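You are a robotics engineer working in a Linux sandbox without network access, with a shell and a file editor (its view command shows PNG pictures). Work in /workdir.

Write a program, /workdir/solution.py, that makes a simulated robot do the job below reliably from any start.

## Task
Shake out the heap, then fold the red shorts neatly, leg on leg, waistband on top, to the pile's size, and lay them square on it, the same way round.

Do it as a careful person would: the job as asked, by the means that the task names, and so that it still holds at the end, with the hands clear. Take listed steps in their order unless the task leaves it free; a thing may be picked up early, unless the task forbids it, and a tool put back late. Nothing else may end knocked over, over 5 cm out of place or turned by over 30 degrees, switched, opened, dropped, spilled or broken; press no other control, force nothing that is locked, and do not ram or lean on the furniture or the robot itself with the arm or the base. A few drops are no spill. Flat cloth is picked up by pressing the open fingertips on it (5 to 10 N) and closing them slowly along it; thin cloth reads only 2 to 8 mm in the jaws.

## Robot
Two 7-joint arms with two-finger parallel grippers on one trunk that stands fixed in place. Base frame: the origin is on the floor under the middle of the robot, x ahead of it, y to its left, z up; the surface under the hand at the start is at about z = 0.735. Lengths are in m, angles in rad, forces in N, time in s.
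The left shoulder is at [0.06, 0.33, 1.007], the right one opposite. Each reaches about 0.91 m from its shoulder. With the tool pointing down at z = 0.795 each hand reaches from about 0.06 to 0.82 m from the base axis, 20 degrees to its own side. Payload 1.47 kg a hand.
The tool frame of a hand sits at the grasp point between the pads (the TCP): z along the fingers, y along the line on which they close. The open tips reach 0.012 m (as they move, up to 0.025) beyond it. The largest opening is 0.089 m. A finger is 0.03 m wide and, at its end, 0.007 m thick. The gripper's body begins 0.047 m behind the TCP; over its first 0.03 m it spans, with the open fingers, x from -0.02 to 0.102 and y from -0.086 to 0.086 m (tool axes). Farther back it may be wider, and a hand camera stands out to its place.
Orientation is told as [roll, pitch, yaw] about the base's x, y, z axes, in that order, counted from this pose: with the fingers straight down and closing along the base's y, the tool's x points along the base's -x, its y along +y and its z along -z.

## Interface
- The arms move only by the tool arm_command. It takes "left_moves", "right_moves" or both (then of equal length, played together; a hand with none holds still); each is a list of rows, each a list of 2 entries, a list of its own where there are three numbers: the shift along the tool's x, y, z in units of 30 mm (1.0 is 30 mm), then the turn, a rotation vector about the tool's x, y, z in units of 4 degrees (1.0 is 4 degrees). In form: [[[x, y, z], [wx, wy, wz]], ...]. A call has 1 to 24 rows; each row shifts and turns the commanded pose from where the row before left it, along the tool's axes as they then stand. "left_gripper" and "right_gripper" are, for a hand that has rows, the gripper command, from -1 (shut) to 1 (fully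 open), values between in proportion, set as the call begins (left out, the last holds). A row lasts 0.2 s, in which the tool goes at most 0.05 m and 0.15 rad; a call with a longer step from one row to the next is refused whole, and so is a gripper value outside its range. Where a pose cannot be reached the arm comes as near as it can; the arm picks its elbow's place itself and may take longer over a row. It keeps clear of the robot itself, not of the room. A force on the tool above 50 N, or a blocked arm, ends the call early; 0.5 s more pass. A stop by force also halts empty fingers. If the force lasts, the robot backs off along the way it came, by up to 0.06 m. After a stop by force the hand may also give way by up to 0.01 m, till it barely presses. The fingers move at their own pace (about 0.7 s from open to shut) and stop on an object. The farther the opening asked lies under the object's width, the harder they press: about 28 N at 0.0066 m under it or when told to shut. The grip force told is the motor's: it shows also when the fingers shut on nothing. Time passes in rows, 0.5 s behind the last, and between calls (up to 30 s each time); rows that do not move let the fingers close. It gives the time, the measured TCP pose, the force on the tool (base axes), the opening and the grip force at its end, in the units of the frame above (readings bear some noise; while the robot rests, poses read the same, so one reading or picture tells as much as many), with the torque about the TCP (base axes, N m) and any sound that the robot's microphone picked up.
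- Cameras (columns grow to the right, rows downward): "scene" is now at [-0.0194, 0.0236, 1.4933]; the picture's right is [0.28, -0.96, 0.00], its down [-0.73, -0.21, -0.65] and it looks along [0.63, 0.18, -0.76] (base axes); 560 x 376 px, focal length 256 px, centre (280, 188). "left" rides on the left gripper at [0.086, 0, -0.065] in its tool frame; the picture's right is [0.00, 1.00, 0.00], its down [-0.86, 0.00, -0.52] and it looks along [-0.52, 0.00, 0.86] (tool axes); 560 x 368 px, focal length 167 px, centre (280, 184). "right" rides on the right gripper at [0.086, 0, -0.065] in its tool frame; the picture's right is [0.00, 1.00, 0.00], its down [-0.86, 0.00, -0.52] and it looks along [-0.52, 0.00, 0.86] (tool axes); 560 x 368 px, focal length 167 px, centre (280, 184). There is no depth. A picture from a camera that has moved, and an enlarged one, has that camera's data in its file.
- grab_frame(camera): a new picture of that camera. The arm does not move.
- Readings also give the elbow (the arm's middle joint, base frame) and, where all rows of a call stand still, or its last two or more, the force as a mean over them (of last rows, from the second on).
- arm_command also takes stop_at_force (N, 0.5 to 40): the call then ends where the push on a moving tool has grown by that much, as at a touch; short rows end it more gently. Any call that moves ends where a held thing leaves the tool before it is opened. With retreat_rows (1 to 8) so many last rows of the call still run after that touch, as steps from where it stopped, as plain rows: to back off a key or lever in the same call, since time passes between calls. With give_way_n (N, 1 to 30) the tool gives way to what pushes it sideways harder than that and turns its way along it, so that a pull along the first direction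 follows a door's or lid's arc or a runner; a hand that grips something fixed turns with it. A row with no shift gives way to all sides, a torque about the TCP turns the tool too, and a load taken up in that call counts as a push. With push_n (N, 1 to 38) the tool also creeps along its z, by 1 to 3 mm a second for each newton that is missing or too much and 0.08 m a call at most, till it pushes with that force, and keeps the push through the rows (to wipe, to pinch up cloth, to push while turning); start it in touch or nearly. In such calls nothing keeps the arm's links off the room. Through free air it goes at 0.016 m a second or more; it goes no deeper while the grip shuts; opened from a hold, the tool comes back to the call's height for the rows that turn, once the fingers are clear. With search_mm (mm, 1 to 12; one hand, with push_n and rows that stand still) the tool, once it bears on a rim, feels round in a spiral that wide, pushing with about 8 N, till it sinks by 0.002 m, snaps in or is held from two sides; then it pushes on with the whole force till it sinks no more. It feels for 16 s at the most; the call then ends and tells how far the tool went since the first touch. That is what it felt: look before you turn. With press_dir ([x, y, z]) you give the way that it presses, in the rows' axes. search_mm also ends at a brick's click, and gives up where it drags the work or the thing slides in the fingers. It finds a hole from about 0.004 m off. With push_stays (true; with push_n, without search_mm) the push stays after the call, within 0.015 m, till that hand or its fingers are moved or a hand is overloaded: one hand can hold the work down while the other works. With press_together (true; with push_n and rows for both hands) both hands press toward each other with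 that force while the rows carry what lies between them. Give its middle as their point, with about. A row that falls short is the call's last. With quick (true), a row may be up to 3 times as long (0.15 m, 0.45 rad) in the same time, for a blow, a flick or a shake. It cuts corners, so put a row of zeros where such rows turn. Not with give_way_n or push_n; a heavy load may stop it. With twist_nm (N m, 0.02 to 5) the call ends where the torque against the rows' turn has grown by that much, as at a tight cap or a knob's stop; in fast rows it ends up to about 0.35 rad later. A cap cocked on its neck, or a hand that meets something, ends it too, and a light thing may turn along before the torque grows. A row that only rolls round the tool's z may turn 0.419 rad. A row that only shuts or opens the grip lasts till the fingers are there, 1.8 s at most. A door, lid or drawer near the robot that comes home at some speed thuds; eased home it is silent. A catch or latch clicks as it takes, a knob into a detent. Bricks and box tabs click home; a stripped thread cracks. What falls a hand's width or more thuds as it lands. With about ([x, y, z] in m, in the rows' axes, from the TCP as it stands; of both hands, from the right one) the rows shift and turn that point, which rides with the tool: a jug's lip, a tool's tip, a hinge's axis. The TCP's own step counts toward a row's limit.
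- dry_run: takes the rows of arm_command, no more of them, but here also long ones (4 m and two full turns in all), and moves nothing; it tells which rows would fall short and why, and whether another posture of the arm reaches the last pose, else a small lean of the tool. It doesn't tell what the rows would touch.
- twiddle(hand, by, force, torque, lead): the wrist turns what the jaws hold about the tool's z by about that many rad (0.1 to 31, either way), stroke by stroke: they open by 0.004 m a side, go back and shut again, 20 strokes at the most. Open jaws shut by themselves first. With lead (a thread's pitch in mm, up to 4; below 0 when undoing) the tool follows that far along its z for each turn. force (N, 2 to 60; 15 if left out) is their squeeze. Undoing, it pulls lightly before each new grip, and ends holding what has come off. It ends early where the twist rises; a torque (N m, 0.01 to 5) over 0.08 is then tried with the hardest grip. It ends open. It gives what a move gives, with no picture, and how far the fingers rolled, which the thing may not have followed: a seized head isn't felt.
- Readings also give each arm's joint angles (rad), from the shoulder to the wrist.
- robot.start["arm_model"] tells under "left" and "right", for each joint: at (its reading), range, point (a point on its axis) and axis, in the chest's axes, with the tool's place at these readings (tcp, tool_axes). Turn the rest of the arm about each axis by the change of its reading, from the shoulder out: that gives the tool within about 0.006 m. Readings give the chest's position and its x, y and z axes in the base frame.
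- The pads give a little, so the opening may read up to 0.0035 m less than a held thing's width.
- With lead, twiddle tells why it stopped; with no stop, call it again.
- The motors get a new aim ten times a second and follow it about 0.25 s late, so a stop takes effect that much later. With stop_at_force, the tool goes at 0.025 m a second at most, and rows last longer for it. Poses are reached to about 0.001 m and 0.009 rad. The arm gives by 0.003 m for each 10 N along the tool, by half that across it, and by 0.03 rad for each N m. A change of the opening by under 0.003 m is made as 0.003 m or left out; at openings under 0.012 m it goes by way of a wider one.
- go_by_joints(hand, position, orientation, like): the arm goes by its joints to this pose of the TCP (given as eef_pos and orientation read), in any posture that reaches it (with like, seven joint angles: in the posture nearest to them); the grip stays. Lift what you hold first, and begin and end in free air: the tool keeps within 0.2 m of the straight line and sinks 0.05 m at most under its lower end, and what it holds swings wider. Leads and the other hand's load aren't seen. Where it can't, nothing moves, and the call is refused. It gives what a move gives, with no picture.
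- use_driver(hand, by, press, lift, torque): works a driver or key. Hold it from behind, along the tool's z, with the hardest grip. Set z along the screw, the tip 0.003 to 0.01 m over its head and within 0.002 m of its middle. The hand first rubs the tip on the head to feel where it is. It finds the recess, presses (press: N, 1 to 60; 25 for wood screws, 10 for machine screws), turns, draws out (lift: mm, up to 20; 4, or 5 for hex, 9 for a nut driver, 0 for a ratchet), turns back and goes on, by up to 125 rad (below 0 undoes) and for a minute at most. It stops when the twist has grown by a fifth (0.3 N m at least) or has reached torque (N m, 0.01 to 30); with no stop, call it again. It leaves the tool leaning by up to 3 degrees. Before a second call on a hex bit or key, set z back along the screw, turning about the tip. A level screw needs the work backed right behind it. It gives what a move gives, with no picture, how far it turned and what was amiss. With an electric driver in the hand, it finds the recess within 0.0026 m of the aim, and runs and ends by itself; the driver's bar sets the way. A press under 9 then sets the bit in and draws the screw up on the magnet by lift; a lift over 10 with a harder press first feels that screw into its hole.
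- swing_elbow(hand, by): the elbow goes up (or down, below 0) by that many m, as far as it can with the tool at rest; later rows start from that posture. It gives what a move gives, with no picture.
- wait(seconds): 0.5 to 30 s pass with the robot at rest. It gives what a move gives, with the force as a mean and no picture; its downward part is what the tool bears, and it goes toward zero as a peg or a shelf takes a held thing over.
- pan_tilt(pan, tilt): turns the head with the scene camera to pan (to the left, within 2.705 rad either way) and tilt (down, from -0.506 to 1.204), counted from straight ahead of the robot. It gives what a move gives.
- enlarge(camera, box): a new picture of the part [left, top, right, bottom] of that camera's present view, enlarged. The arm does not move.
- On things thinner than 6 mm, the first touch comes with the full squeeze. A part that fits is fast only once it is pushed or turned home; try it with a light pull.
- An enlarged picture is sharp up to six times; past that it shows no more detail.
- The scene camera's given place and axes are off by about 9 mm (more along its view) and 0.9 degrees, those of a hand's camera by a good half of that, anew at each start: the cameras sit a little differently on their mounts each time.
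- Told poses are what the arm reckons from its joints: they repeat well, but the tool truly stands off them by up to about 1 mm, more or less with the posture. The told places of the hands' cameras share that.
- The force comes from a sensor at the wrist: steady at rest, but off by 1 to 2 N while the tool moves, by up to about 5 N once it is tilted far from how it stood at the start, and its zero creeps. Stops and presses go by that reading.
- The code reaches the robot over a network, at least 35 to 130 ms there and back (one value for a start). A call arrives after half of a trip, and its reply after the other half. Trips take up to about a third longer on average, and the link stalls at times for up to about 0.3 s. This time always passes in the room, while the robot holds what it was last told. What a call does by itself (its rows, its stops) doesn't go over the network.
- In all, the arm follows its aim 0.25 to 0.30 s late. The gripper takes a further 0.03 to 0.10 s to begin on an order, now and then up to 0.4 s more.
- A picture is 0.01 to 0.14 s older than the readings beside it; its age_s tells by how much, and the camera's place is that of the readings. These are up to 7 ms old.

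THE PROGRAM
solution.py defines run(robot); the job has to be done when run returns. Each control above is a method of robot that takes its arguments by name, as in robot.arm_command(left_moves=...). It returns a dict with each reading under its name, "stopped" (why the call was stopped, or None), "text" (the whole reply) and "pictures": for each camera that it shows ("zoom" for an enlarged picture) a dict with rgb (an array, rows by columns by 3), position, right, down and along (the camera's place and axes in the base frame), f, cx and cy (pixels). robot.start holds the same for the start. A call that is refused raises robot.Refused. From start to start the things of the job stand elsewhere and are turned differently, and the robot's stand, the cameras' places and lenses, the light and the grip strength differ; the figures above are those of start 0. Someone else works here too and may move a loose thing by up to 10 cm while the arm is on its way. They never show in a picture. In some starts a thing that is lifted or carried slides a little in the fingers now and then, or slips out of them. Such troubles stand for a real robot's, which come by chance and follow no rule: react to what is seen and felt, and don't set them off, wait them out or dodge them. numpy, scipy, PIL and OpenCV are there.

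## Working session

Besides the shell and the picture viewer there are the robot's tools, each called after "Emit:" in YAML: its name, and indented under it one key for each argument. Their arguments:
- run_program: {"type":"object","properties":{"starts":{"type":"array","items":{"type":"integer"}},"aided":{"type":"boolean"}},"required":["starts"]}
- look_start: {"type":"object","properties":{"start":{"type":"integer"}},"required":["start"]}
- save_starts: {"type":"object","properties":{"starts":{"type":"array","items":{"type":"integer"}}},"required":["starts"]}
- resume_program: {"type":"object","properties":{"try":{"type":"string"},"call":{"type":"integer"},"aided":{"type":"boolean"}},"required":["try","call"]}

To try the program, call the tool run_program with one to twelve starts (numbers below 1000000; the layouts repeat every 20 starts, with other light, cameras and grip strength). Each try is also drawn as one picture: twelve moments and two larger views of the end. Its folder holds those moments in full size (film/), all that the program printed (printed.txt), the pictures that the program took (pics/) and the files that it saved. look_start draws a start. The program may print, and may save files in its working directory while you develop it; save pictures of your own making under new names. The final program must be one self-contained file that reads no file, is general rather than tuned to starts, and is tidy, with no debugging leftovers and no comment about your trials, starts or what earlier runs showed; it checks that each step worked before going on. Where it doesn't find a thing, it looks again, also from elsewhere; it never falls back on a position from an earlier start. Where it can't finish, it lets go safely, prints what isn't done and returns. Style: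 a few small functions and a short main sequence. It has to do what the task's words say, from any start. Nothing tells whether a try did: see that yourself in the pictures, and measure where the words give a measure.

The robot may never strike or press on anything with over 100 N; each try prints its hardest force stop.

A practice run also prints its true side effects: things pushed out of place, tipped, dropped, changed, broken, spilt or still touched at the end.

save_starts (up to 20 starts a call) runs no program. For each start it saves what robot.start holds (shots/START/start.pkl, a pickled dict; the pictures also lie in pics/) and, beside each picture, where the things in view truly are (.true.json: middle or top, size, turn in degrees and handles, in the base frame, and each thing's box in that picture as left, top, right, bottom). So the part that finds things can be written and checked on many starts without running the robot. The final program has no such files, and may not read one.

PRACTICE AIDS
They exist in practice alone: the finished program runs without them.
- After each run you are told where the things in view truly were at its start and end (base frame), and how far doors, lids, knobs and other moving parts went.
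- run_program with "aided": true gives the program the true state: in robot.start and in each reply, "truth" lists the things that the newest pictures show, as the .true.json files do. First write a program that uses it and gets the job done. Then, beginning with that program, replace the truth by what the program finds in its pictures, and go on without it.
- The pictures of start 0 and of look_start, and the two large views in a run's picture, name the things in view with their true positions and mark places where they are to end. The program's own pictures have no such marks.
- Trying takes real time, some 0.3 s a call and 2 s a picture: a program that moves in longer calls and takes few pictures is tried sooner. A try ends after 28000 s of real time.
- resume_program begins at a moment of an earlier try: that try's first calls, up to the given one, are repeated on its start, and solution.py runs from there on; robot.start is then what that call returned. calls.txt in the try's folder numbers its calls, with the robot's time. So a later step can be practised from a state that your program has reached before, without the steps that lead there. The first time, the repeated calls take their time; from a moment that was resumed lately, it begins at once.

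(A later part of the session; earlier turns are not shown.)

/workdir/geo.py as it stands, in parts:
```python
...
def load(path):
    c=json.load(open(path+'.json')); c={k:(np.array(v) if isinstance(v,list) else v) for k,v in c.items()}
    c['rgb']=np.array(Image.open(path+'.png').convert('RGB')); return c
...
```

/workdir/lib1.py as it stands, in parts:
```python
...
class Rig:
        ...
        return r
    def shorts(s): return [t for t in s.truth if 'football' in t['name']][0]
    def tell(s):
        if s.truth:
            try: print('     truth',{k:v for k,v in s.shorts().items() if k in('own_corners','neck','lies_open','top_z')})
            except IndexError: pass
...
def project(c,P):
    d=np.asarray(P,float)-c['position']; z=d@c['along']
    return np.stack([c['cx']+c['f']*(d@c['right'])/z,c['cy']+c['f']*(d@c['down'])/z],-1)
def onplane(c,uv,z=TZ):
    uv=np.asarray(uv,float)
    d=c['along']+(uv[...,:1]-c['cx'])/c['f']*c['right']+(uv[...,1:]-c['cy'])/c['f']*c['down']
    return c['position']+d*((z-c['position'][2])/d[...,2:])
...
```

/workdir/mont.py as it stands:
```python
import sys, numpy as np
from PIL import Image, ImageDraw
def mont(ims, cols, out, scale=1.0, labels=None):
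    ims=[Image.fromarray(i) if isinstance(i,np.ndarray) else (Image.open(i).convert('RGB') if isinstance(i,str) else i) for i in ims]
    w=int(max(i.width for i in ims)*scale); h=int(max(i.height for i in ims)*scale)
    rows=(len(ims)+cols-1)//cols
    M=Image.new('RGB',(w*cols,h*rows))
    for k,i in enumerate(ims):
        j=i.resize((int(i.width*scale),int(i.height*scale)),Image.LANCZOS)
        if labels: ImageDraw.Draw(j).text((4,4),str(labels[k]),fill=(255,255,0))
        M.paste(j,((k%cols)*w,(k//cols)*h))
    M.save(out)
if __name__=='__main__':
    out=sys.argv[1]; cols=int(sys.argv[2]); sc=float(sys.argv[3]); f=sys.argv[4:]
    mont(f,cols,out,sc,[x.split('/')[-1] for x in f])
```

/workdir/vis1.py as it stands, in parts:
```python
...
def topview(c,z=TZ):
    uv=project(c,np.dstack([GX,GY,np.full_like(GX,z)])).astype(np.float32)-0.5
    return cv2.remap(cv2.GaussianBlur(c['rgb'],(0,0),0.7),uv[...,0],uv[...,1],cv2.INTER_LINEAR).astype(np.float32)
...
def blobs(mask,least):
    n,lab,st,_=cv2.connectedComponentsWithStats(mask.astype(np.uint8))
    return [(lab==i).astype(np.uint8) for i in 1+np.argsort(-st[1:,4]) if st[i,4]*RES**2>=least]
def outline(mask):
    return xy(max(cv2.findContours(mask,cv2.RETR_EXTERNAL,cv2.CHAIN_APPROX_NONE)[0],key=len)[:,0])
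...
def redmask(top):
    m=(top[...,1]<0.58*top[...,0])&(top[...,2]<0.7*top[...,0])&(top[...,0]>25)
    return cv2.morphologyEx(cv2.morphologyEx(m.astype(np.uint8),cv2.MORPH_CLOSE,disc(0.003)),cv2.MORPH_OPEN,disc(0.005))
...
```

```bash
cd /workdir; python3 - <<'E'
exec(open('lib1.py').read())
from mont import mont
ims=[]
for s in (0,1,7):
    for z,p,R,t in pickle.load(open(f'runs/005_start{s}/calib.pkl','rb')):
        o=z['rgb'].copy(); e=project(z,p+0.022*R[:,2])
        cv2.circle(o,tuple(int(v) for v in e),6,(0,255,0),-1)
        if t is not None: cv2.circle(o,tuple(int(v) for v in t),6,(255,0,255),-1)
        ims.append(o)
mont(ims,6,'view/a.png',0.5)
E
```

```text
(no output)
```

View /workdir/view/a.png

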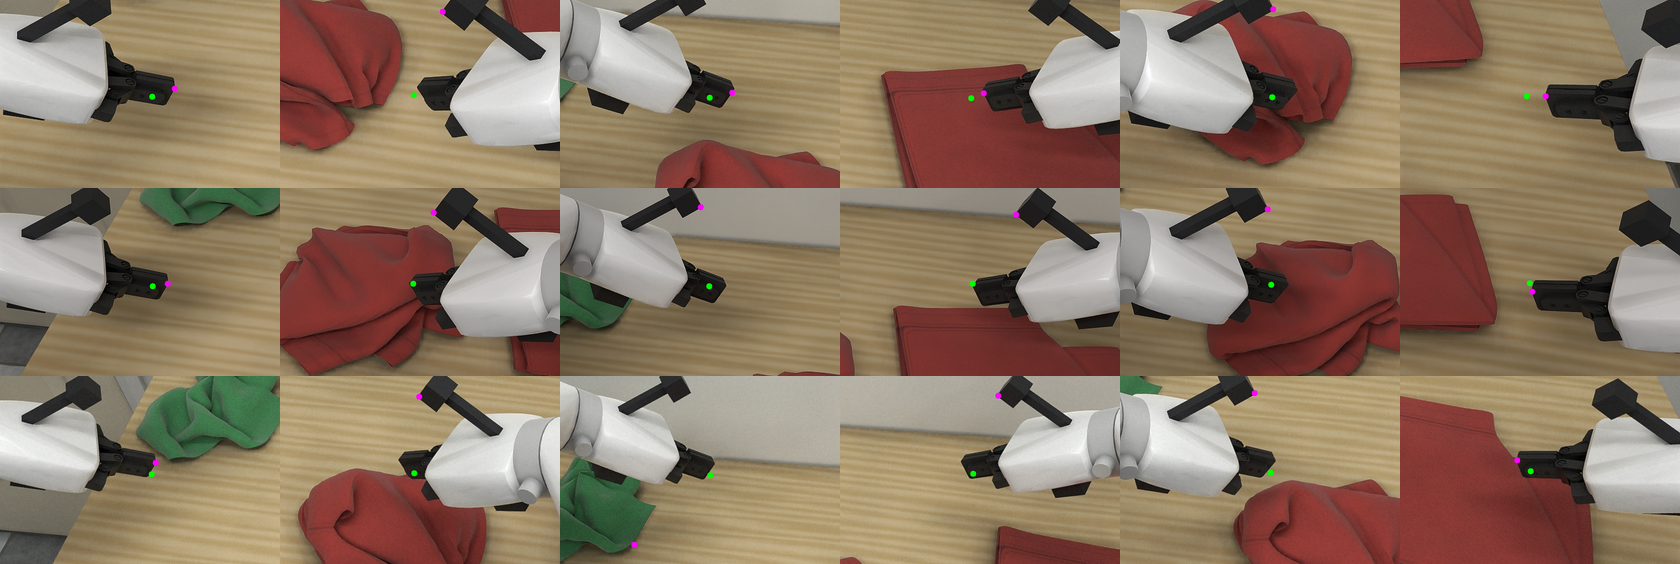

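```bash
cd /workdir; cat > showlooks.py <<'E'
exec(open('lib1.py').read()); exec(open('vis1.py').read())
from mont import mont
import glob,sys
def crop(d,box=(0.15,0.95,-0.35,0.8),res=0.0025):
    import geo
    o=geo.top(d['cam'],*box,res,z=0.74,grid=0.1)
    if d.get('truth'):
        t=[t for t in d['truth'] if 'football' in t['name']]
        if t:
            for n,p in zip(['H','h','w','W','n'],t[0]['own_corners']+[t[0]['neck']]):
                q=onplane(d['cam'],project(d['cam'],p),0.74)
                u=(int((box[3]-q[1])/res),int((box[1]-q[0])/res)); cv2.circle(o,u,3,(0,255,0),-1); cv2.putText(o,n,(u[0]+4,u[1]),0,0.5,(0,255,255),1)
    return o
if __name__=='__main__':
    f=[x for a in sys.argv[3:] for x in sorted(glob.glob(a))]
    mont([crop(pickle.load(open(x,'rb'))) for x in f],int(sys.argv[1]),'view/a.png',float(sys.argv[2]),[x[5:] for x in f])
E
python3 showlooks.py 4 1.0 runs/005_start{0,3,8,12,4}/look0[123]* runs/005_start4/look05*
```

```text
(no output)
```

View /workdir/view/a.png

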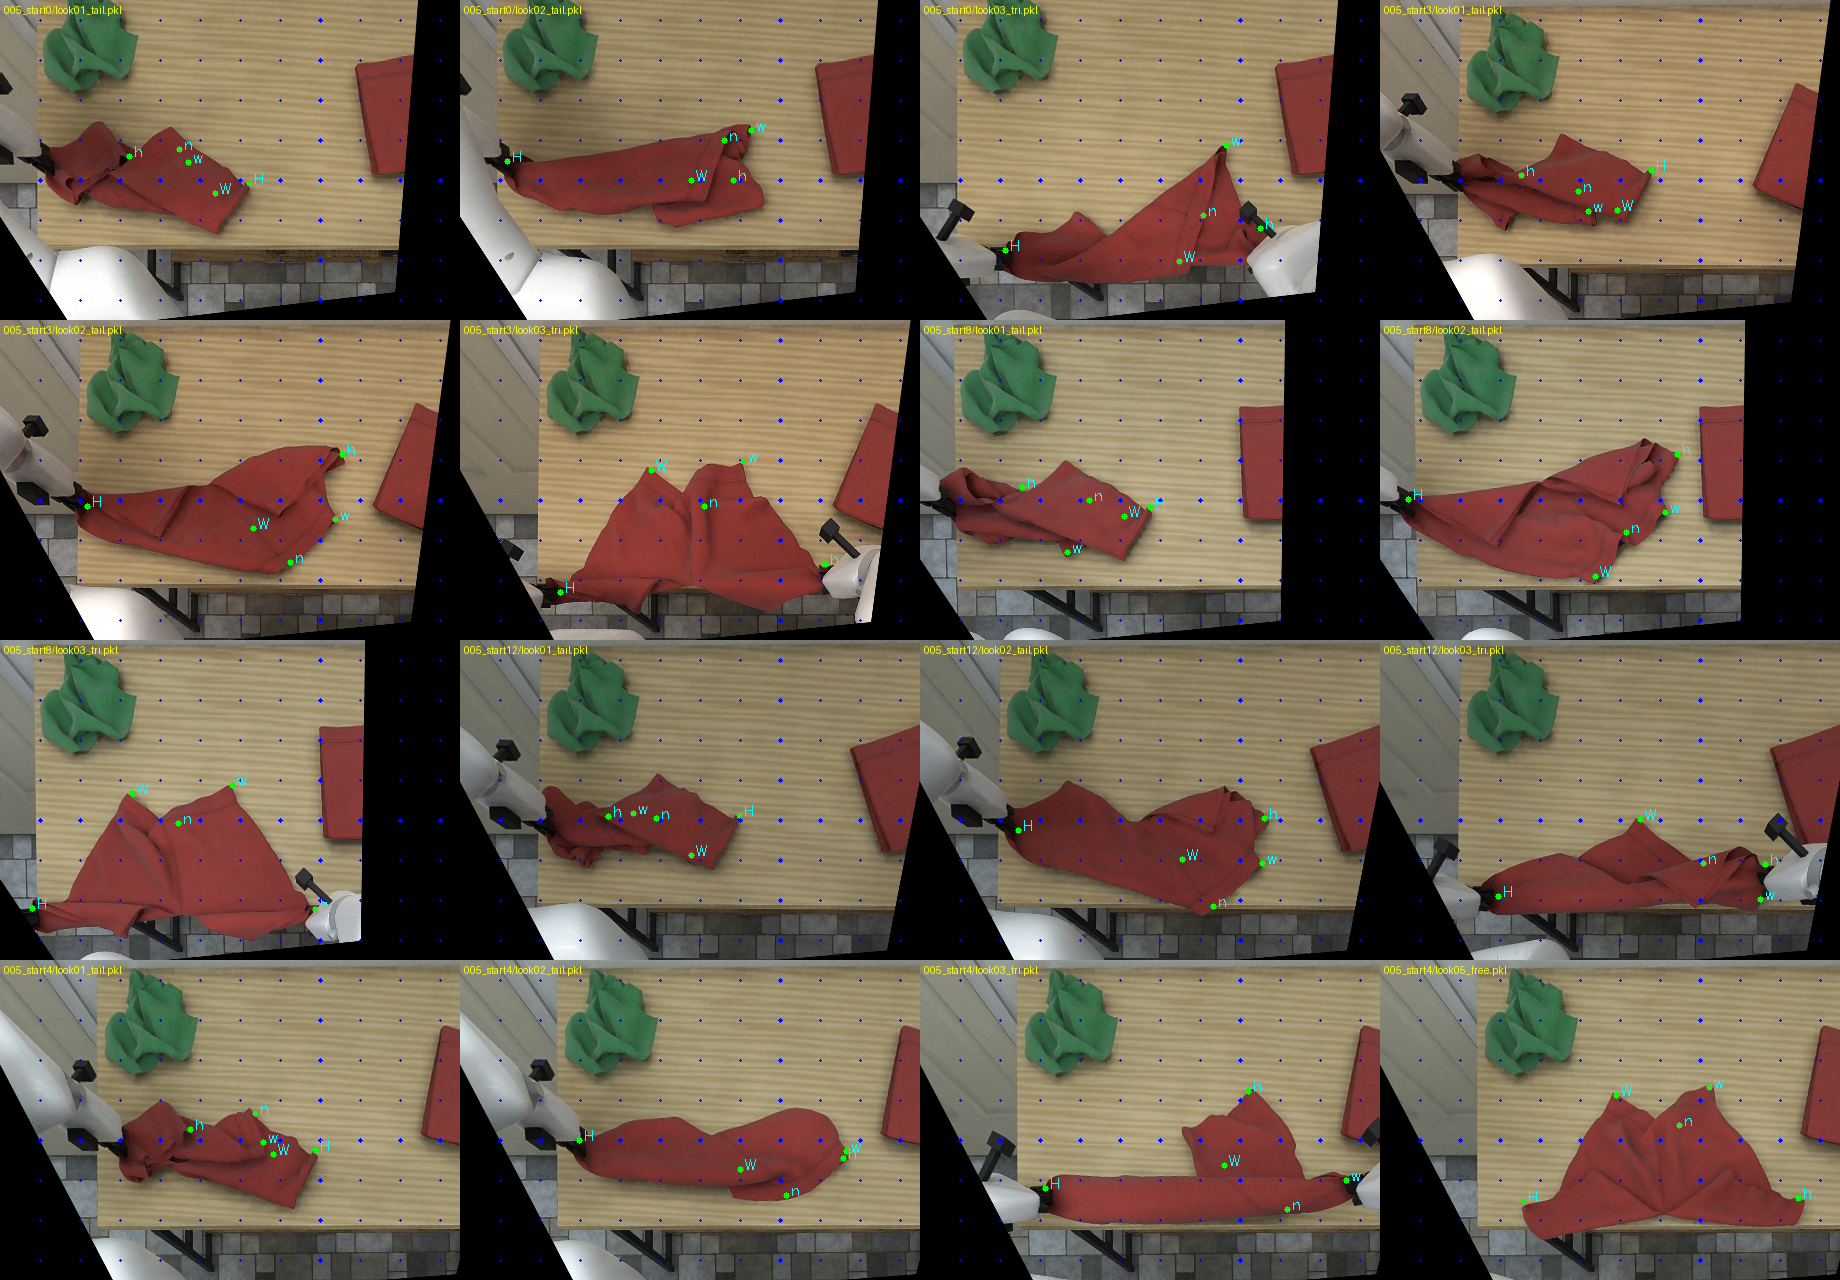

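```bash
cd /workdir; cat > t_cal.py <<'E'
exec(open('lib1.py').read()); exec(open('vis1.py').read())
from scipy.optimize import least_squares
from mont import mont
import itertools,geo,glob
def fixed(c,x):
    R=Rot.from_rotvec(x[3:]).as_matrix()
    return dict(c,position=c['position']+x[:3],right=R@c['right'],down=R@c['down'],along=R@c['along'])
BOX=np.array(list(itertools.product((-0.015,0.015),(-0.007,0.007),(0.012,0.022))))
def ends(q,d,depth):
    k=q@d; s=q@[-d[1],d[0]]; s=s[k>k.max()-depth]
    return np.array([k.max(),(s.min()+s.max())/2])
def sight(c,p,R):
    e=project(c,p); d=project(c,p+0.01*R[:,2])-e; d/=np.linalg.norm(d); s=c['f']/np.linalg.norm(p-c['position'])
    f=cv2.GaussianBlur(c['rgb'],(0,0),1.2).astype(float)
    dark=(f.max(-1)<0.5*np.percentile(f[...,0],70))&(np.ptp(f,axis=-1)<0.25*f.max(-1)+4)
    dark=cv2.morphologyEx(dark.astype(np.uint8),cv2.MORPH_OPEN,np.ones((7,7)))
    n,lab,st,cen=cv2.connectedComponentsWithStats(dark)
    ok=[i for i in range(1,n) if st[i,4]>(0.02*s)**2]
    if not ok: return None
    i=min(ok,key=lambda i:np.linalg.norm(cen[i]-(e-0.015*s*d)))
    v,u=np.nonzero(lab==i)
    return d,s,ends(np.c_[u,v]+0.5,d,0.018*s),(lab==i)
ims=[];allr=[]
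for st in (0,1,2,3,4,5,6,7,8,9,10,12):
    obs=[]
    for z,p,R,t in pickle.load(open(f'runs/005_start{st}/calib.pkl','rb')):
        o=sight(z,p,R); obs.append((z,p,R,o))
        im=z['rgb'].copy(); im[o[3]]=(255,0,255); ims.append(im)
    def res(x):
        out=[x[:3]/0.006,x[3:]/0.01]
        for z,p,R,(d,s,m,_) in obs:
            out.append((ends(project(fixed(z,x),p+BOX@R.T),d,0.018*s)-m)/s/0.0015)
        return np.concatenate(out)
    r=least_squares(res,np.zeros(6),loss='soft_l1'); allr.append(r.fun[6:]*1.5)
    c=fixed(geo.load(sorted(glob.glob(f'runs/005_start{st}/pics/*scene.png'))[2][:-4]),r.x)
    T=json.load(open(f'shots/{st}/pics/000_scene.true.json'))['things']; P=[t for t in T if 'folded' in t['name']][0]
    m=redmask(topview(c,0.74))&redmask(topview(c,0.767))
    b=min(blobs(m,0.02),key=lambda b:np.linalg.norm(outline(b).mean(0)-P['centre'][:2]))
    (cx,cy),(w,h),a=cv2.minAreaRect(outline(b).astype(np.float32)); a=(a+45)%90-45
    A=np.radians(P['yaw']+90); Q=np.array([[np.cos(A),np.sin(A)],[-np.sin(A),np.cos(A)]]); q=(outline(b)-P['centre'][:2])@Q.T
    print(st,(r.x*1000).round(0),'rms',np.sqrt((allr[-1]**2).mean()).round(1),'pile da',round(a-P['yaw']-90,1),'near,right',(q.min(0)*1000).round(0),'far,left',(q.max(0)*1000).round(0))
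print(np.mean(allr,0).round(1),np.std(allr,0).round(1))
mont(ims,12,'view/a.png',0.25)
E
python3 t_cal.py
```

```text
0 [ 5. -0. -5. 10.  5. 20.] rms 0.8 pile da -2.2 near,right [-133. -140.] far,left [125. 160.]
1 [ 0.  1.  1. -2. -5. 17.] rms 0.8 pile da -3.1 near,right [-134. -139.] far,left [125. 161.]
2 [ -3.  -0.  14.   2. -13.  -5.] rms 0.4 pile da -1.9 near,right [-133. -142.] far,left [123. 161.]
3 [-7.  2.  7.  4.  5.  8.] rms 0.6 pile da -2.5 near,right [-130.  -38.] far,left [126. 163.]
4 [  8.  -1.  -4.  12.  -4. -22.] rms 0.6 pile da -2.8 near,right [-133. -140.] far,left [123. 160.]
5 [-3.  2. 13. -4. -5.  6.] rms 0.8 pile da -1.6 near,right [-132. -137.] far,left [122. 159.]
6 [-4.  3. 12.  7. -5. -1.] rms 0.5 pile da -2.0 near,right [-134. -138.] far,left [125. 161.]
7 [-5. -5.  3. -3.  9.  2.] rms 0.6 pile da -2.1 near,right [-133. -139.] far,left [123. 160.]
8 [ 3.  1.  1.  0. -3. -5.] rms 0.3 pile da -3.1 near,right [-132. -141.] far,left [127. 162.]
9 [-4.  3. -0. 13.  8.  3.] rms 1.0 pile da -2.1 near,right [-131. -137.] far,left [122. 160.]
10 [ -8.  -1.  14. -11.   7. -24.] rms 1.1 pile da -2.1 near,right [-132. -138.] far,left [121. 162.]
12 [-7.  8.  3. 16.  7.  1.] rms 0.6 pile da -2.6 near,right [-134. -133.] far,left [128. 160.]
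[-0.4 -0.1  1.3 -0.1  0.4 -0.2  0.5 -0.1  1.1  0.  -0.5  0.2] [0.3 0.3 0.7 0.3 0.4 0.3 0.4 0.4 0.6 0.4 0.7 0.2]
```

View /workdir/view/a.png

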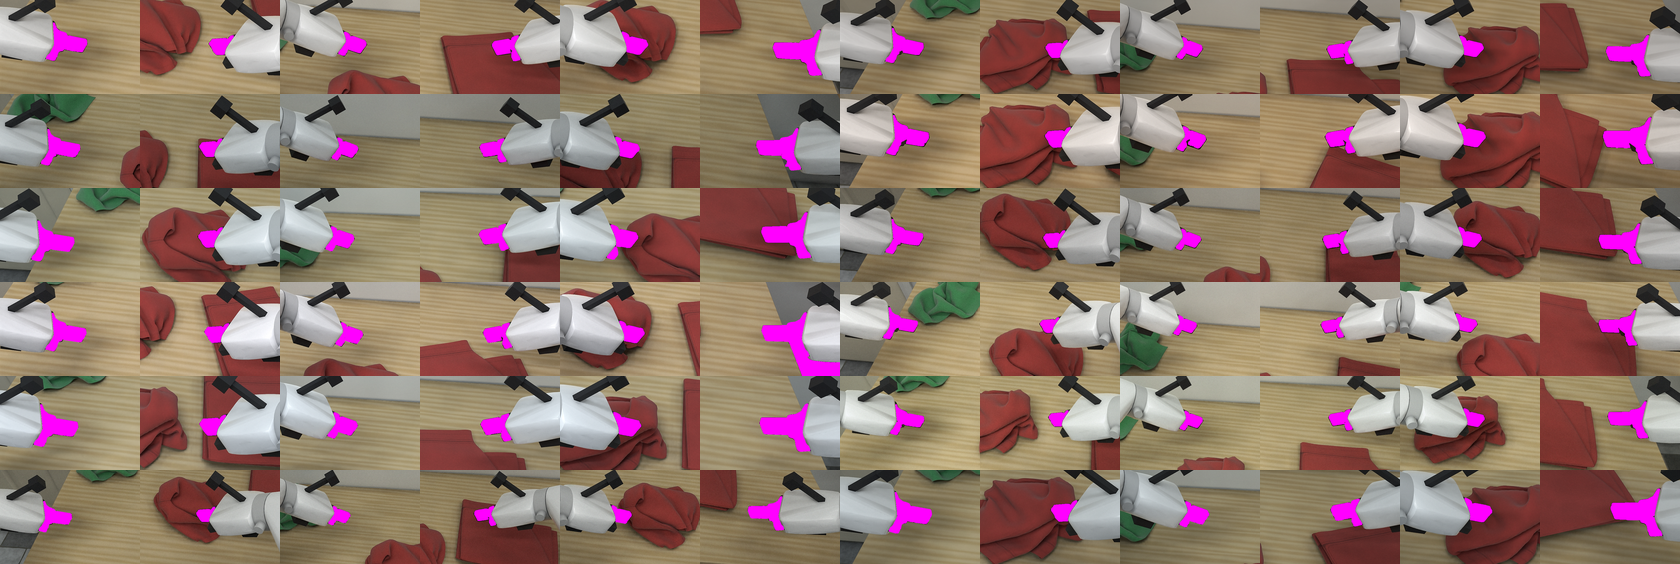

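```bash
cd /workdir && ls && wc -l *.py && cat lib1.py vis1.py
```

```text
geo.py
lib0.py
lib1.py
mont.py
pics
runs
shots
showlooks.py
solution.py
start0
t_cal.py
t_table.py
view
vis1.py
   17 geo.py
   53 lib0.py
  109 lib1.py
   15 mont.py
   16 showlooks.py
  263 solution.py
   43 t_cal.py
   10 t_table.py
   32 vis1.py
  558 total
import time, json, pickle
import numpy as np, cv2
from scipy.spatial.transform import Rotation as Rot
DOWN=np.diag([-1.,1.,-1.])
HANDS=('left','right')
SH={'left':np.array([0.06,0.33,1.007]),'right':np.array([0.06,-0.33,1.007])}
TZ=0.735
def ori(roll=0,pitch=0,yaw=0):
    return Rot.from_euler('xyz',[roll,pitch,yaw]).as_matrix()@DOWN
def att(az,tilt,spin=0):
    """camera on top; fingers lean by tilt toward azimuth az; spin about the vertical before leaning"""
    return (Rot.from_euler('z',az)*Rot.from_euler('y',-tilt)*Rot.from_euler('z',np.pi+spin)).as_matrix()@DOWN
def azim(h,p): return np.arctan2(p[1]-SH[h][1],p[0]-SH[h][0])
def need_tilt(h,p,lim=0.62):
    d=np.hypot(*(np.array(p)-SH[h])[:2]); z=p[2]-SH[h][2]
    t=np.radians(np.arange(0,101,2.)); r=np.hypot(d-0.2468*np.sin(t)-0.076*np.cos(t),z+0.2468*np.cos(t)-0.076*np.sin(t))
    return t[np.argmax(r<=lim)] if (r<=lim).any() else t[np.argmin(r)]
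def nat(h,p,tilt=0,spin=0): return (np.array(p,float),att(azim(h,p),max(tilt,need_tilt(h,p)),spin))
class Rig:
    def __init__(s,robot):
        s.robot=robot; s.last=robot.start; s.n=0; s.truth=robot.start.get('truth'); s.w0=time.time()
    def pos(s,h): return np.array(s.last[h+'_eef_pos'])
    def rot(s,h): return ori(*s.last[h+'_orientation'])
    def note(s,r,tag=''):
        s.n+=1
        if r.get('truth'): s.truth=r['truth']
        if 'left_eef_pos' not in r: print(f'#{s.n} [{tag}]'); return r
        s.last=r
        print(f"#{s.n} [{tag}] t={r.get('t')} w={time.time()-s.w0:.0f}", *[f"{h[0]}:{np.round(s.pos(h),3).tolist()} F={s.last[h+'_wrist_force']} op={s.last[h+'_opening']}" for h in HANDS], (r.get('stopped') or '')[:110], flush=True)
        return r
    def shorts(s): return [t for t in s.truth if 'football' in t['name']][0]
    def tell(s):
        if s.truth:
            try: print('     truth',{k:v for k,v in s.shorts().items() if k in('own_corners','neck','lies_open','top_z')})
            except IndexError: pass
    def rows(s,h,poses):
        p,R=s.pos(h),s.rot(h); out=[]
        for q,Q in poses:
            out.append([(R.T@(q-p)/0.03).tolist(),(Rot.from_matrix(R.T@Q).as_rotvec()/np.radians(4)).tolist()])
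            p,R=q,Q
        return out
    def play(s,paths,tag='',**kw):
        n=len(next(iter(paths.values())))
        rows={h:s.rows(h,p) for h,p in paths.items()}
        for i in range(0,n,24):
            r=s.note(s.robot.arm_command(**{h+'_moves':v[i:i+24] for h,v in rows.items()},**kw),tag)
            if r['stopped']: break
        for h,p in paths.items():
            e=np.linalg.norm(p[-1][0]-s.pos(h)); a=Rot.from_matrix(p[-1][1]@s.rot(h).T).magnitude()
            if (e>0.008 or a>0.05) and not kw.get('stop_at_force') and not kw.get('push_n'): print(f'     SHORT {h} {e:.3f} {a:.2f}',s.last[h+'_joint angles'])
        return r
    def plan(s,ways,step=0.045,turn=0.14,hold=0):
        """ways: list of {hand: pose or position}"""
        hands=[h for h in HANDS if any(h in w for w in ways)]
        cur={h:(s.pos(h),s.rot(h)) for h in hands}; P={h:[] for h in hands}
        for w in ways:
            G={}; n=w.get('n',1)
            for h in hands:
                g=w.get(h); p,R=(g if isinstance(g,tuple) else (g,None))
                p=cur[h][0] if p is None else np.array(p,float); R=cur[h][1] if R is None else R
                rv=Rot.from_matrix(R@cur[h][1].T).as_rotvec(); G[h]=(p,rv)
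                n=max(n,int(np.ceil(np.linalg.norm(p-cur[h][0])/w.get('step',step))),int(np.ceil(np.linalg.norm(rv)/turn)))
            for h,(p,rv) in G.items():
                P[h]+=[(cur[h][0]+(p-cur[h][0])*k/n,Rot.from_rotvec(rv*k/n).as_matrix()@cur[h][1]) for k in range(1,n+1)]
                cur[h]=P[h][-1]
        for h in hands: P[h]+=[cur[h]]*hold
        return P
    def via(s,tag,ways,step=0.045,turn=0.14,hold=0,grip=None,**kw):
        P=s.plan(ways,step,turn,hold)
        if grip is not None:
            for h in P: kw[h+'_gripper']=grip
        return s.play(P,tag,**kw)
    def go(s,tag='',step=0.045,turn=0.14,hold=0,grip=None,kw={},**goals):
        return s.via(tag,[goals],step,turn,hold,grip,**kw)
    def pic(s,cam):
        r=s.robot.grab_frame(camera=cam); s.note(r,'pic '+cam); return r['pictures'][cam]
    def zoom(s,cam,box):
        r=s.robot.enlarge(camera=cam,box=[int(b) for b in box]); s.note(r,'zoom '+cam); return r['pictures']['zoom']
    def head(s,pan,tilt): s.note(s.robot.pan_tilt(pan=pan,tilt=tilt),'head')
    def flip(s):
        """turn both wrists so that the cameras are on the far side"""
        a={}
        for h,sg in (('left',-1),('right',1)): a[h+'_moves']=[[[0,0,0],[0,0,sg*180/4/8]]]*8
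        s.note(s.robot.arm_command(**a),'flip')
    def shake(s,hands,d,n=3):
        a={}
        for h in hands:
            v=(s.rot(h).T@np.array(d)/0.03); z=[0,0,0]
            a[h+'_moves']=[[v.tolist(),z],[z,z],[(-v).tolist(),z],[z,z]]*n
        s.note(s.robot.arm_command(quick=True,**a),'shake')
    def pinch(s,poses,force=7,opening=1.0,z=TZ):
        """poses: {hand:(xy,R)}"""
        s.via('over',[{h:(np.r_[p[:2],z+0.10],R) for h,(p,R) in poses.items()},{h:(np.r_[p[:2],z+0.035],R) for h,(p,R) in poses.items()}],grip=opening)
        s.go('press',hold=4,kw=dict(push_n=force),**{h:None for h in poses})
        for g in np.linspace(opening,-1,4)[1:]:
            s.go('close',grip=float(g),kw=dict(push_n=force),**{h:None for h in poses})
def project(c,P):
    d=np.asarray(P,float)-c['position']; z=d@c['along']
    return np.stack([c['cx']+c['f']*(d@c['right'])/z,c['cy']+c['f']*(d@c['down'])/z],-1)
def onplane(c,uv,z=TZ):
    uv=np.asarray(uv,float)
    d=c['along']+(uv[...,:1]-c['cx'])/c['f']*c['right']+(uv[...,1:]-c['cy'])/c['f']*c['down']
    return c['position']+d*((z-c['position'][2])/d[...,2:])
def red(rgb):
    f=cv2.GaussianBlur(rgb.astype(np.float32),(0,0),0.8)
    return ((f[...,1]<0.6*f[...,0])&(f[...,2]<0.7*f[...,0])&(f[...,0]>30)).astype(np.uint8)
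def zoom_on(g,c,pts):
    uv=project(c,pts); lo=uv.min(0); hi=uv.max(0)
    return g.zoom('scene',[max(0,lo[0]),max(0,lo[1]),min(560,hi[0]),min(376,hi[1])])
RES=0.0025
X1,Y1=1.1,0.9
GY,GX=np.meshgrid(Y1-RES*np.arange(720),X1-RES*np.arange(400))
def xy(px):
    px=np.asarray(px,float); return np.stack([X1-RES*px[...,1],Y1-RES*px[...,0]],-1)
def px(p):
    p=np.asarray(p,float); return np.stack([(Y1-p[...,1])/RES,(X1-p[...,0])/RES],-1)
def topview(c,z=TZ):
    uv=project(c,np.dstack([GX,GY,np.full_like(GX,z)])).astype(np.float32)-0.5
    return cv2.remap(cv2.GaussianBlur(c['rgb'],(0,0),0.7),uv[...,0],uv[...,1],cv2.INTER_LINEAR).astype(np.float32)
def disc(r):
    n=2*int(round(r/RES))+1; return cv2.getStructuringElement(cv2.MORPH_ELLIPSE,(n,n))
def blobs(mask,least):
    n,lab,st,_=cv2.connectedComponentsWithStats(mask.astype(np.uint8))
    return [(lab==i).astype(np.uint8) for i in 1+np.argsort(-st[1:,4]) if st[i,4]*RES**2>=least]
def outline(mask):
    return xy(max(cv2.findContours(mask,cv2.RETR_EXTERNAL,cv2.CHAIN_APPROX_NONE)[0],key=len)[:,0])
def fill(poly):
    return cv2.fillPoly(np.zeros(GX.shape,np.uint8),[np.round(px(poly)*16).astype(np.int32)],1,shift=4)
def redmask(top):
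    m=(top[...,1]<0.58*top[...,0])&(top[...,2]<0.7*top[...,0])&(top[...,0]>25)
    return cv2.morphologyEx(cv2.morphologyEx(m.astype(np.uint8),cv2.MORPH_CLOSE,disc(0.003)),cv2.MORPH_OPEN,disc(0.005))
def find_table(top):
    red=redmask(top)&(np.abs(GY)<0.6)
    ring=(cv2.dilate(red,disc(0.06))>0)&(cv2.dilate(red,disc(0.025))==0)
    sm=cv2.GaussianBlur(top,(0,0),1.5)+1
    feat=np.dstack([sm[...,1]/sm[...,0],sm[...,2]/sm[...,0],np.log(sm[...,0])])
    wood=(np.abs(feat-np.median(feat[ring],0))<[0.06,0.11,0.4]).all(-1)
    wood=cv2.morphologyEx(wood.astype(np.uint8),cv2.MORPH_OPEN,disc(0.015))
    top_=blobs(wood|red,0.1)[0]
    hull=cv2.convexHull(outline(top_).astype(np.float32))[:,0]
    return hull,wood
```

```bash
cd /workdir && cat t_cal.py && echo ------- && sed -n '/^def run/,$p' solution.py && cat mont.py geo.py showlooks.py
```

```text
exec(open('lib1.py').read()); exec(open('vis1.py').read())
from scipy.optimize import least_squares
from mont import mont
import itertools,geo,glob
def fixed(c,x):
    R=Rot.from_rotvec(x[3:]).as_matrix()
    return dict(c,position=c['position']+x[:3],right=R@c['right'],down=R@c['down'],along=R@c['along'])
BOX=np.array(list(itertools.product((-0.015,0.015),(-0.007,0.007),(0.012,0.022))))
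def ends(q,d,depth):
    k=q@d; s=q@[-d[1],d[0]]; s=s[k>k.max()-depth]
    return np.array([k.max(),(s.min()+s.max())/2])
def sight(c,p,R):
    e=project(c,p); d=project(c,p+0.01*R[:,2])-e; d/=np.linalg.norm(d); s=c['f']/np.linalg.norm(p-c['position'])
    f=cv2.GaussianBlur(c['rgb'],(0,0),1.2).astype(float)
    dark=(f.max(-1)<0.5*np.percentile(f[...,0],70))&(np.ptp(f,axis=-1)<0.25*f.max(-1)+4)
    dark=cv2.morphologyEx(dark.astype(np.uint8),cv2.MORPH_OPEN,np.ones((7,7)))
    n,lab,st,cen=cv2.connectedComponentsWithStats(dark)
    ok=[i for i in range(1,n) if st[i,4]>(0.02*s)**2]
    if not ok: return None
    i=min(ok,key=lambda i:np.linalg.norm(cen[i]-(e-0.015*s*d)))
    v,u=np.nonzero(lab==i)
    return d,s,ends(np.c_[u,v]+0.5,d,0.018*s),(lab==i)
ims=[];allr=[]
for st in (0,1,2,3,4,5,6,7,8,9,10,12):
    obs=[]
    for z,p,R,t in pickle.load(open(f'runs/005_start{st}/calib.pkl','rb')):
        o=sight(z,p,R); obs.append((z,p,R,o))
        im=z['rgb'].copy(); im[o[3]]=(255,0,255); ims.append(im)
    def res(x):
        out=[x[:3]/0.006,x[3:]/0.01]
        for z,p,R,(d,s,m,_) in obs:
            out.append((ends(project(fixed(z,x),p+BOX@R.T),d,0.018*s)-m)/s/0.0015)
        return np.concatenate(out)
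    r=least_squares(res,np.zeros(6),loss='soft_l1'); allr.append(r.fun[6:]*1.5)
    c=fixed(geo.load(sorted(glob.glob(f'runs/005_start{st}/pics/*scene.png'))[2][:-4]),r.x)
    T=json.load(open(f'shots/{st}/pics/000_scene.true.json'))['things']; P=[t for t in T if 'folded' in t['name']][0]
    m=redmask(topview(c,0.74))&redmask(topview(c,0.767))
    b=min(blobs(m,0.02),key=lambda b:np.linalg.norm(outline(b).mean(0)-P['centre'][:2]))
    (cx,cy),(w,h),a=cv2.minAreaRect(outline(b).astype(np.float32)); a=(a+45)%90-45
    A=np.radians(P['yaw']+90); Q=np.array([[np.cos(A),np.sin(A)],[-np.sin(A),np.cos(A)]]); q=(outline(b)-P['centre'][:2])@Q.T
    print(st,(r.x*1000).round(0),'rms',np.sqrt((allr[-1]**2).mean()).round(1),'pile da',round(a-P['yaw']-90,1),'near,right',(q.min(0)*1000).round(0),'far,left',(q.max(0)*1000).round(0))
print(np.mean(allr,0).round(1),np.std(allr,0).round(1))
mont(ims,12,'view/a.png',0.25)
-------
def run(robot):
    g=Rig(robot)
    g.flip()
    g.head(0.1,0.9)
    g.cam=g.pic('scene')
    calibrate(g)
    g.go('park',left=nat('left',[0.33,0.62,1.05]),right=nat('right',[0.33,-0.55,1.05]),grip=0.3)
    g.cam=fixed(g.pic('scene'),g.fix); top=topview(g.cam)
    hull,_=find_table(top); g.x0=hull[:,0].min(); g.y1=hull[:,1].max()
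    b=blobs(redmask(top)&fill(hull),0.01)[:2]
    b.sort(key=lambda m:outline(m)[:,1].mean()); g.pile=cv2.dilate(b[0],disc(0.012)); g.yp=outline(b[0])[:,1].max()
    print('table',g.x0,g.y1,g.yp)
    for h,p in (('pile',outline(b[0]).mean(0)),):
        u,v=project(g.cam,np.r_[p,TZ]); z=fixed(g.zoom('scene',[u-80,v-54,u+80,v+54]),g.fix)
        pickle.dump(dict(cam=z,truth=g.truth),open('pile.pkl','wb'))
    heap=outline(blobs(redmask(topview(g.cam,0.78))&cv2.dilate(b[1],disc(0.03)),0.01)[0]).mean(0)
    R=nat('left',np.r_[heap,0.8])[1]
    g.via('over',[dict(left=(np.r_[heap,0.93],R)),dict(left=np.r_[heap,0.81])])
    g.go('close',left=None,grip=-1)
    for i in range(4):
        swing_lay(g)
        m=look(g,'tail'); tip,u=end_of(m,np.array([0,-1.]))
        L=np.linalg.norm(np.r_[tip,TZ]-g.pos('left')); print('LENGTH',L,tip,u)
        spot=(tip+0.018*u,np.arctan2(u[1],u[0]))
        if i>=1 and L>0.585 or i==3:
            if pinch(g,{'right':spot}): break
        g.go('open',left=None,grip=0.3)
        pinch(g,{'left':spot})
    two_lay(g,L-0.02)
    m=look(g,'tri'); g.pic('scene')
    tip,u=end_of(m,np.array([1.,0])); 
    h=min(HANDS,key=lambda h:abs(g.pos(h)[1]-tip[1])); o=HANDS[h=='left']
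    print('apex',tip,h)
    g.go('open',grip=0.3,**{h:None})
    pinch(g,{h:(tip+0.018*u,np.arctan2(u[1],u[0]))})
    two_lay(g,np.linalg.norm(g.pos('left')-g.pos('right')))
    look(g,'held')
    g.go('open',grip=0.3,left=None,right=None)
    g.via('park',[{h:g.pos(h)+[0,0,0.1] for h in HANDS},dict(left=nat('left',[0.33,0.62,1.05]),right=nat('right',[0.33,-0.55,1.05]))])
    look(g,'free')
import sys, numpy as np
from PIL import Image, ImageDraw
def mont(ims, cols, out, scale=1.0, labels=None):
    ims=[Image.fromarray(i) if isinstance(i,np.ndarray) else (Image.open(i).convert('RGB') if isinstance(i,str) else i) for i in ims]
    w=int(max(i.width for i in ims)*scale); h=int(max(i.height for i in ims)*scale)
    rows=(len(ims)+cols-1)//cols
    M=Image.new('RGB',(w*cols,h*rows))
    for k,i in enumerate(ims):
        j=i.resize((int(i.width*scale),int(i.height*scale)),Image.LANCZOS)
        if labels: ImageDraw.Draw(j).text((4,4),str(labels[k]),fill=(255,255,0))
        M.paste(j,((k%cols)*w,(k//cols)*h))
    M.save(out)
if __name__=='__main__':
    out=sys.argv[1]; cols=int(sys.argv[2]); sc=float(sys.argv[3]); f=sys.argv[4:]
    mont(f,cols,out,sc,[x.split('/')[-1] for x in f])
import numpy as np, cv2, json, pickle
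from PIL import Image
def load(path):
    c=json.load(open(path+'.json')); c={k:(np.array(v) if isinstance(v,list) else v) for k,v in c.items()}
    c['rgb']=np.array(Image.open(path+'.png').convert('RGB')); return c
def project(c,P):
    d=np.asarray(P,float)-c['position']; z=d@c['along']
    return np.stack([c['cx']+c['f']*(d@c['right'])/z,c['cy']+c['f']*(d@c['down'])/z],-1)
def top(c,x0,x1,y0,y1,res,z=0.735,grid=0.1):
    xs=np.arange(x1,x0,-res); ys=np.arange(y1,y0,-res)
    Y,X=np.meshgrid(ys,xs); uv=project(c,np.stack([X,Y,np.full_like(X,z)],-1)).astype(np.float32)
    im=cv2.remap(c['rgb'],uv[...,0]-0.5,uv[...,1]-0.5,cv2.INTER_LINEAR)
    if grid:
        for x in np.arange(np.ceil(x0/grid)*grid,x1,grid):
            for y in np.arange(np.ceil(y0/grid)*grid,y1,grid):
                cv2.circle(im,(int(round((y1-y)/res)),int(round((x1-x)/res))),1 if abs(y)>1e-6 and abs(x-.5)>1e-6 else 2,(0,0,255),-1)
    return im
exec(open('lib1.py').read()); exec(open('vis1.py').read())
from mont import mont
import glob,sys
def crop(d,box=(0.15,0.95,-0.35,0.8),res=0.0025):
    import geo
    o=geo.top(d['cam'],*box,res,z=0.74,grid=0.1)
    if d.get('truth'):
        t=[t for t in d['truth'] if 'football' in t['name']]
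        if t:
            for n,p in zip(['H','h','w','W','n'],t[0]['own_corners']+[t[0]['neck']]):
                q=onplane(d['cam'],project(d['cam'],p),0.74)
                u=(int((box[3]-q[1])/res),int((box[1]-q[0])/res)); cv2.circle(o,u,3,(0,255,0),-1); cv2.putText(o,n,(u[0]+4,u[1]),0,0.5,(0,255,255),1)
    return o
if __name__=='__main__':
    f=[x for a in sys.argv[3:] for x in sorted(glob.glob(a))]
    mont([crop(pickle.load(open(x,'rb'))) for x in f],int(sys.argv[1]),'view/a.png',float(sys.argv[2]),[x[5:] for x in f])
```

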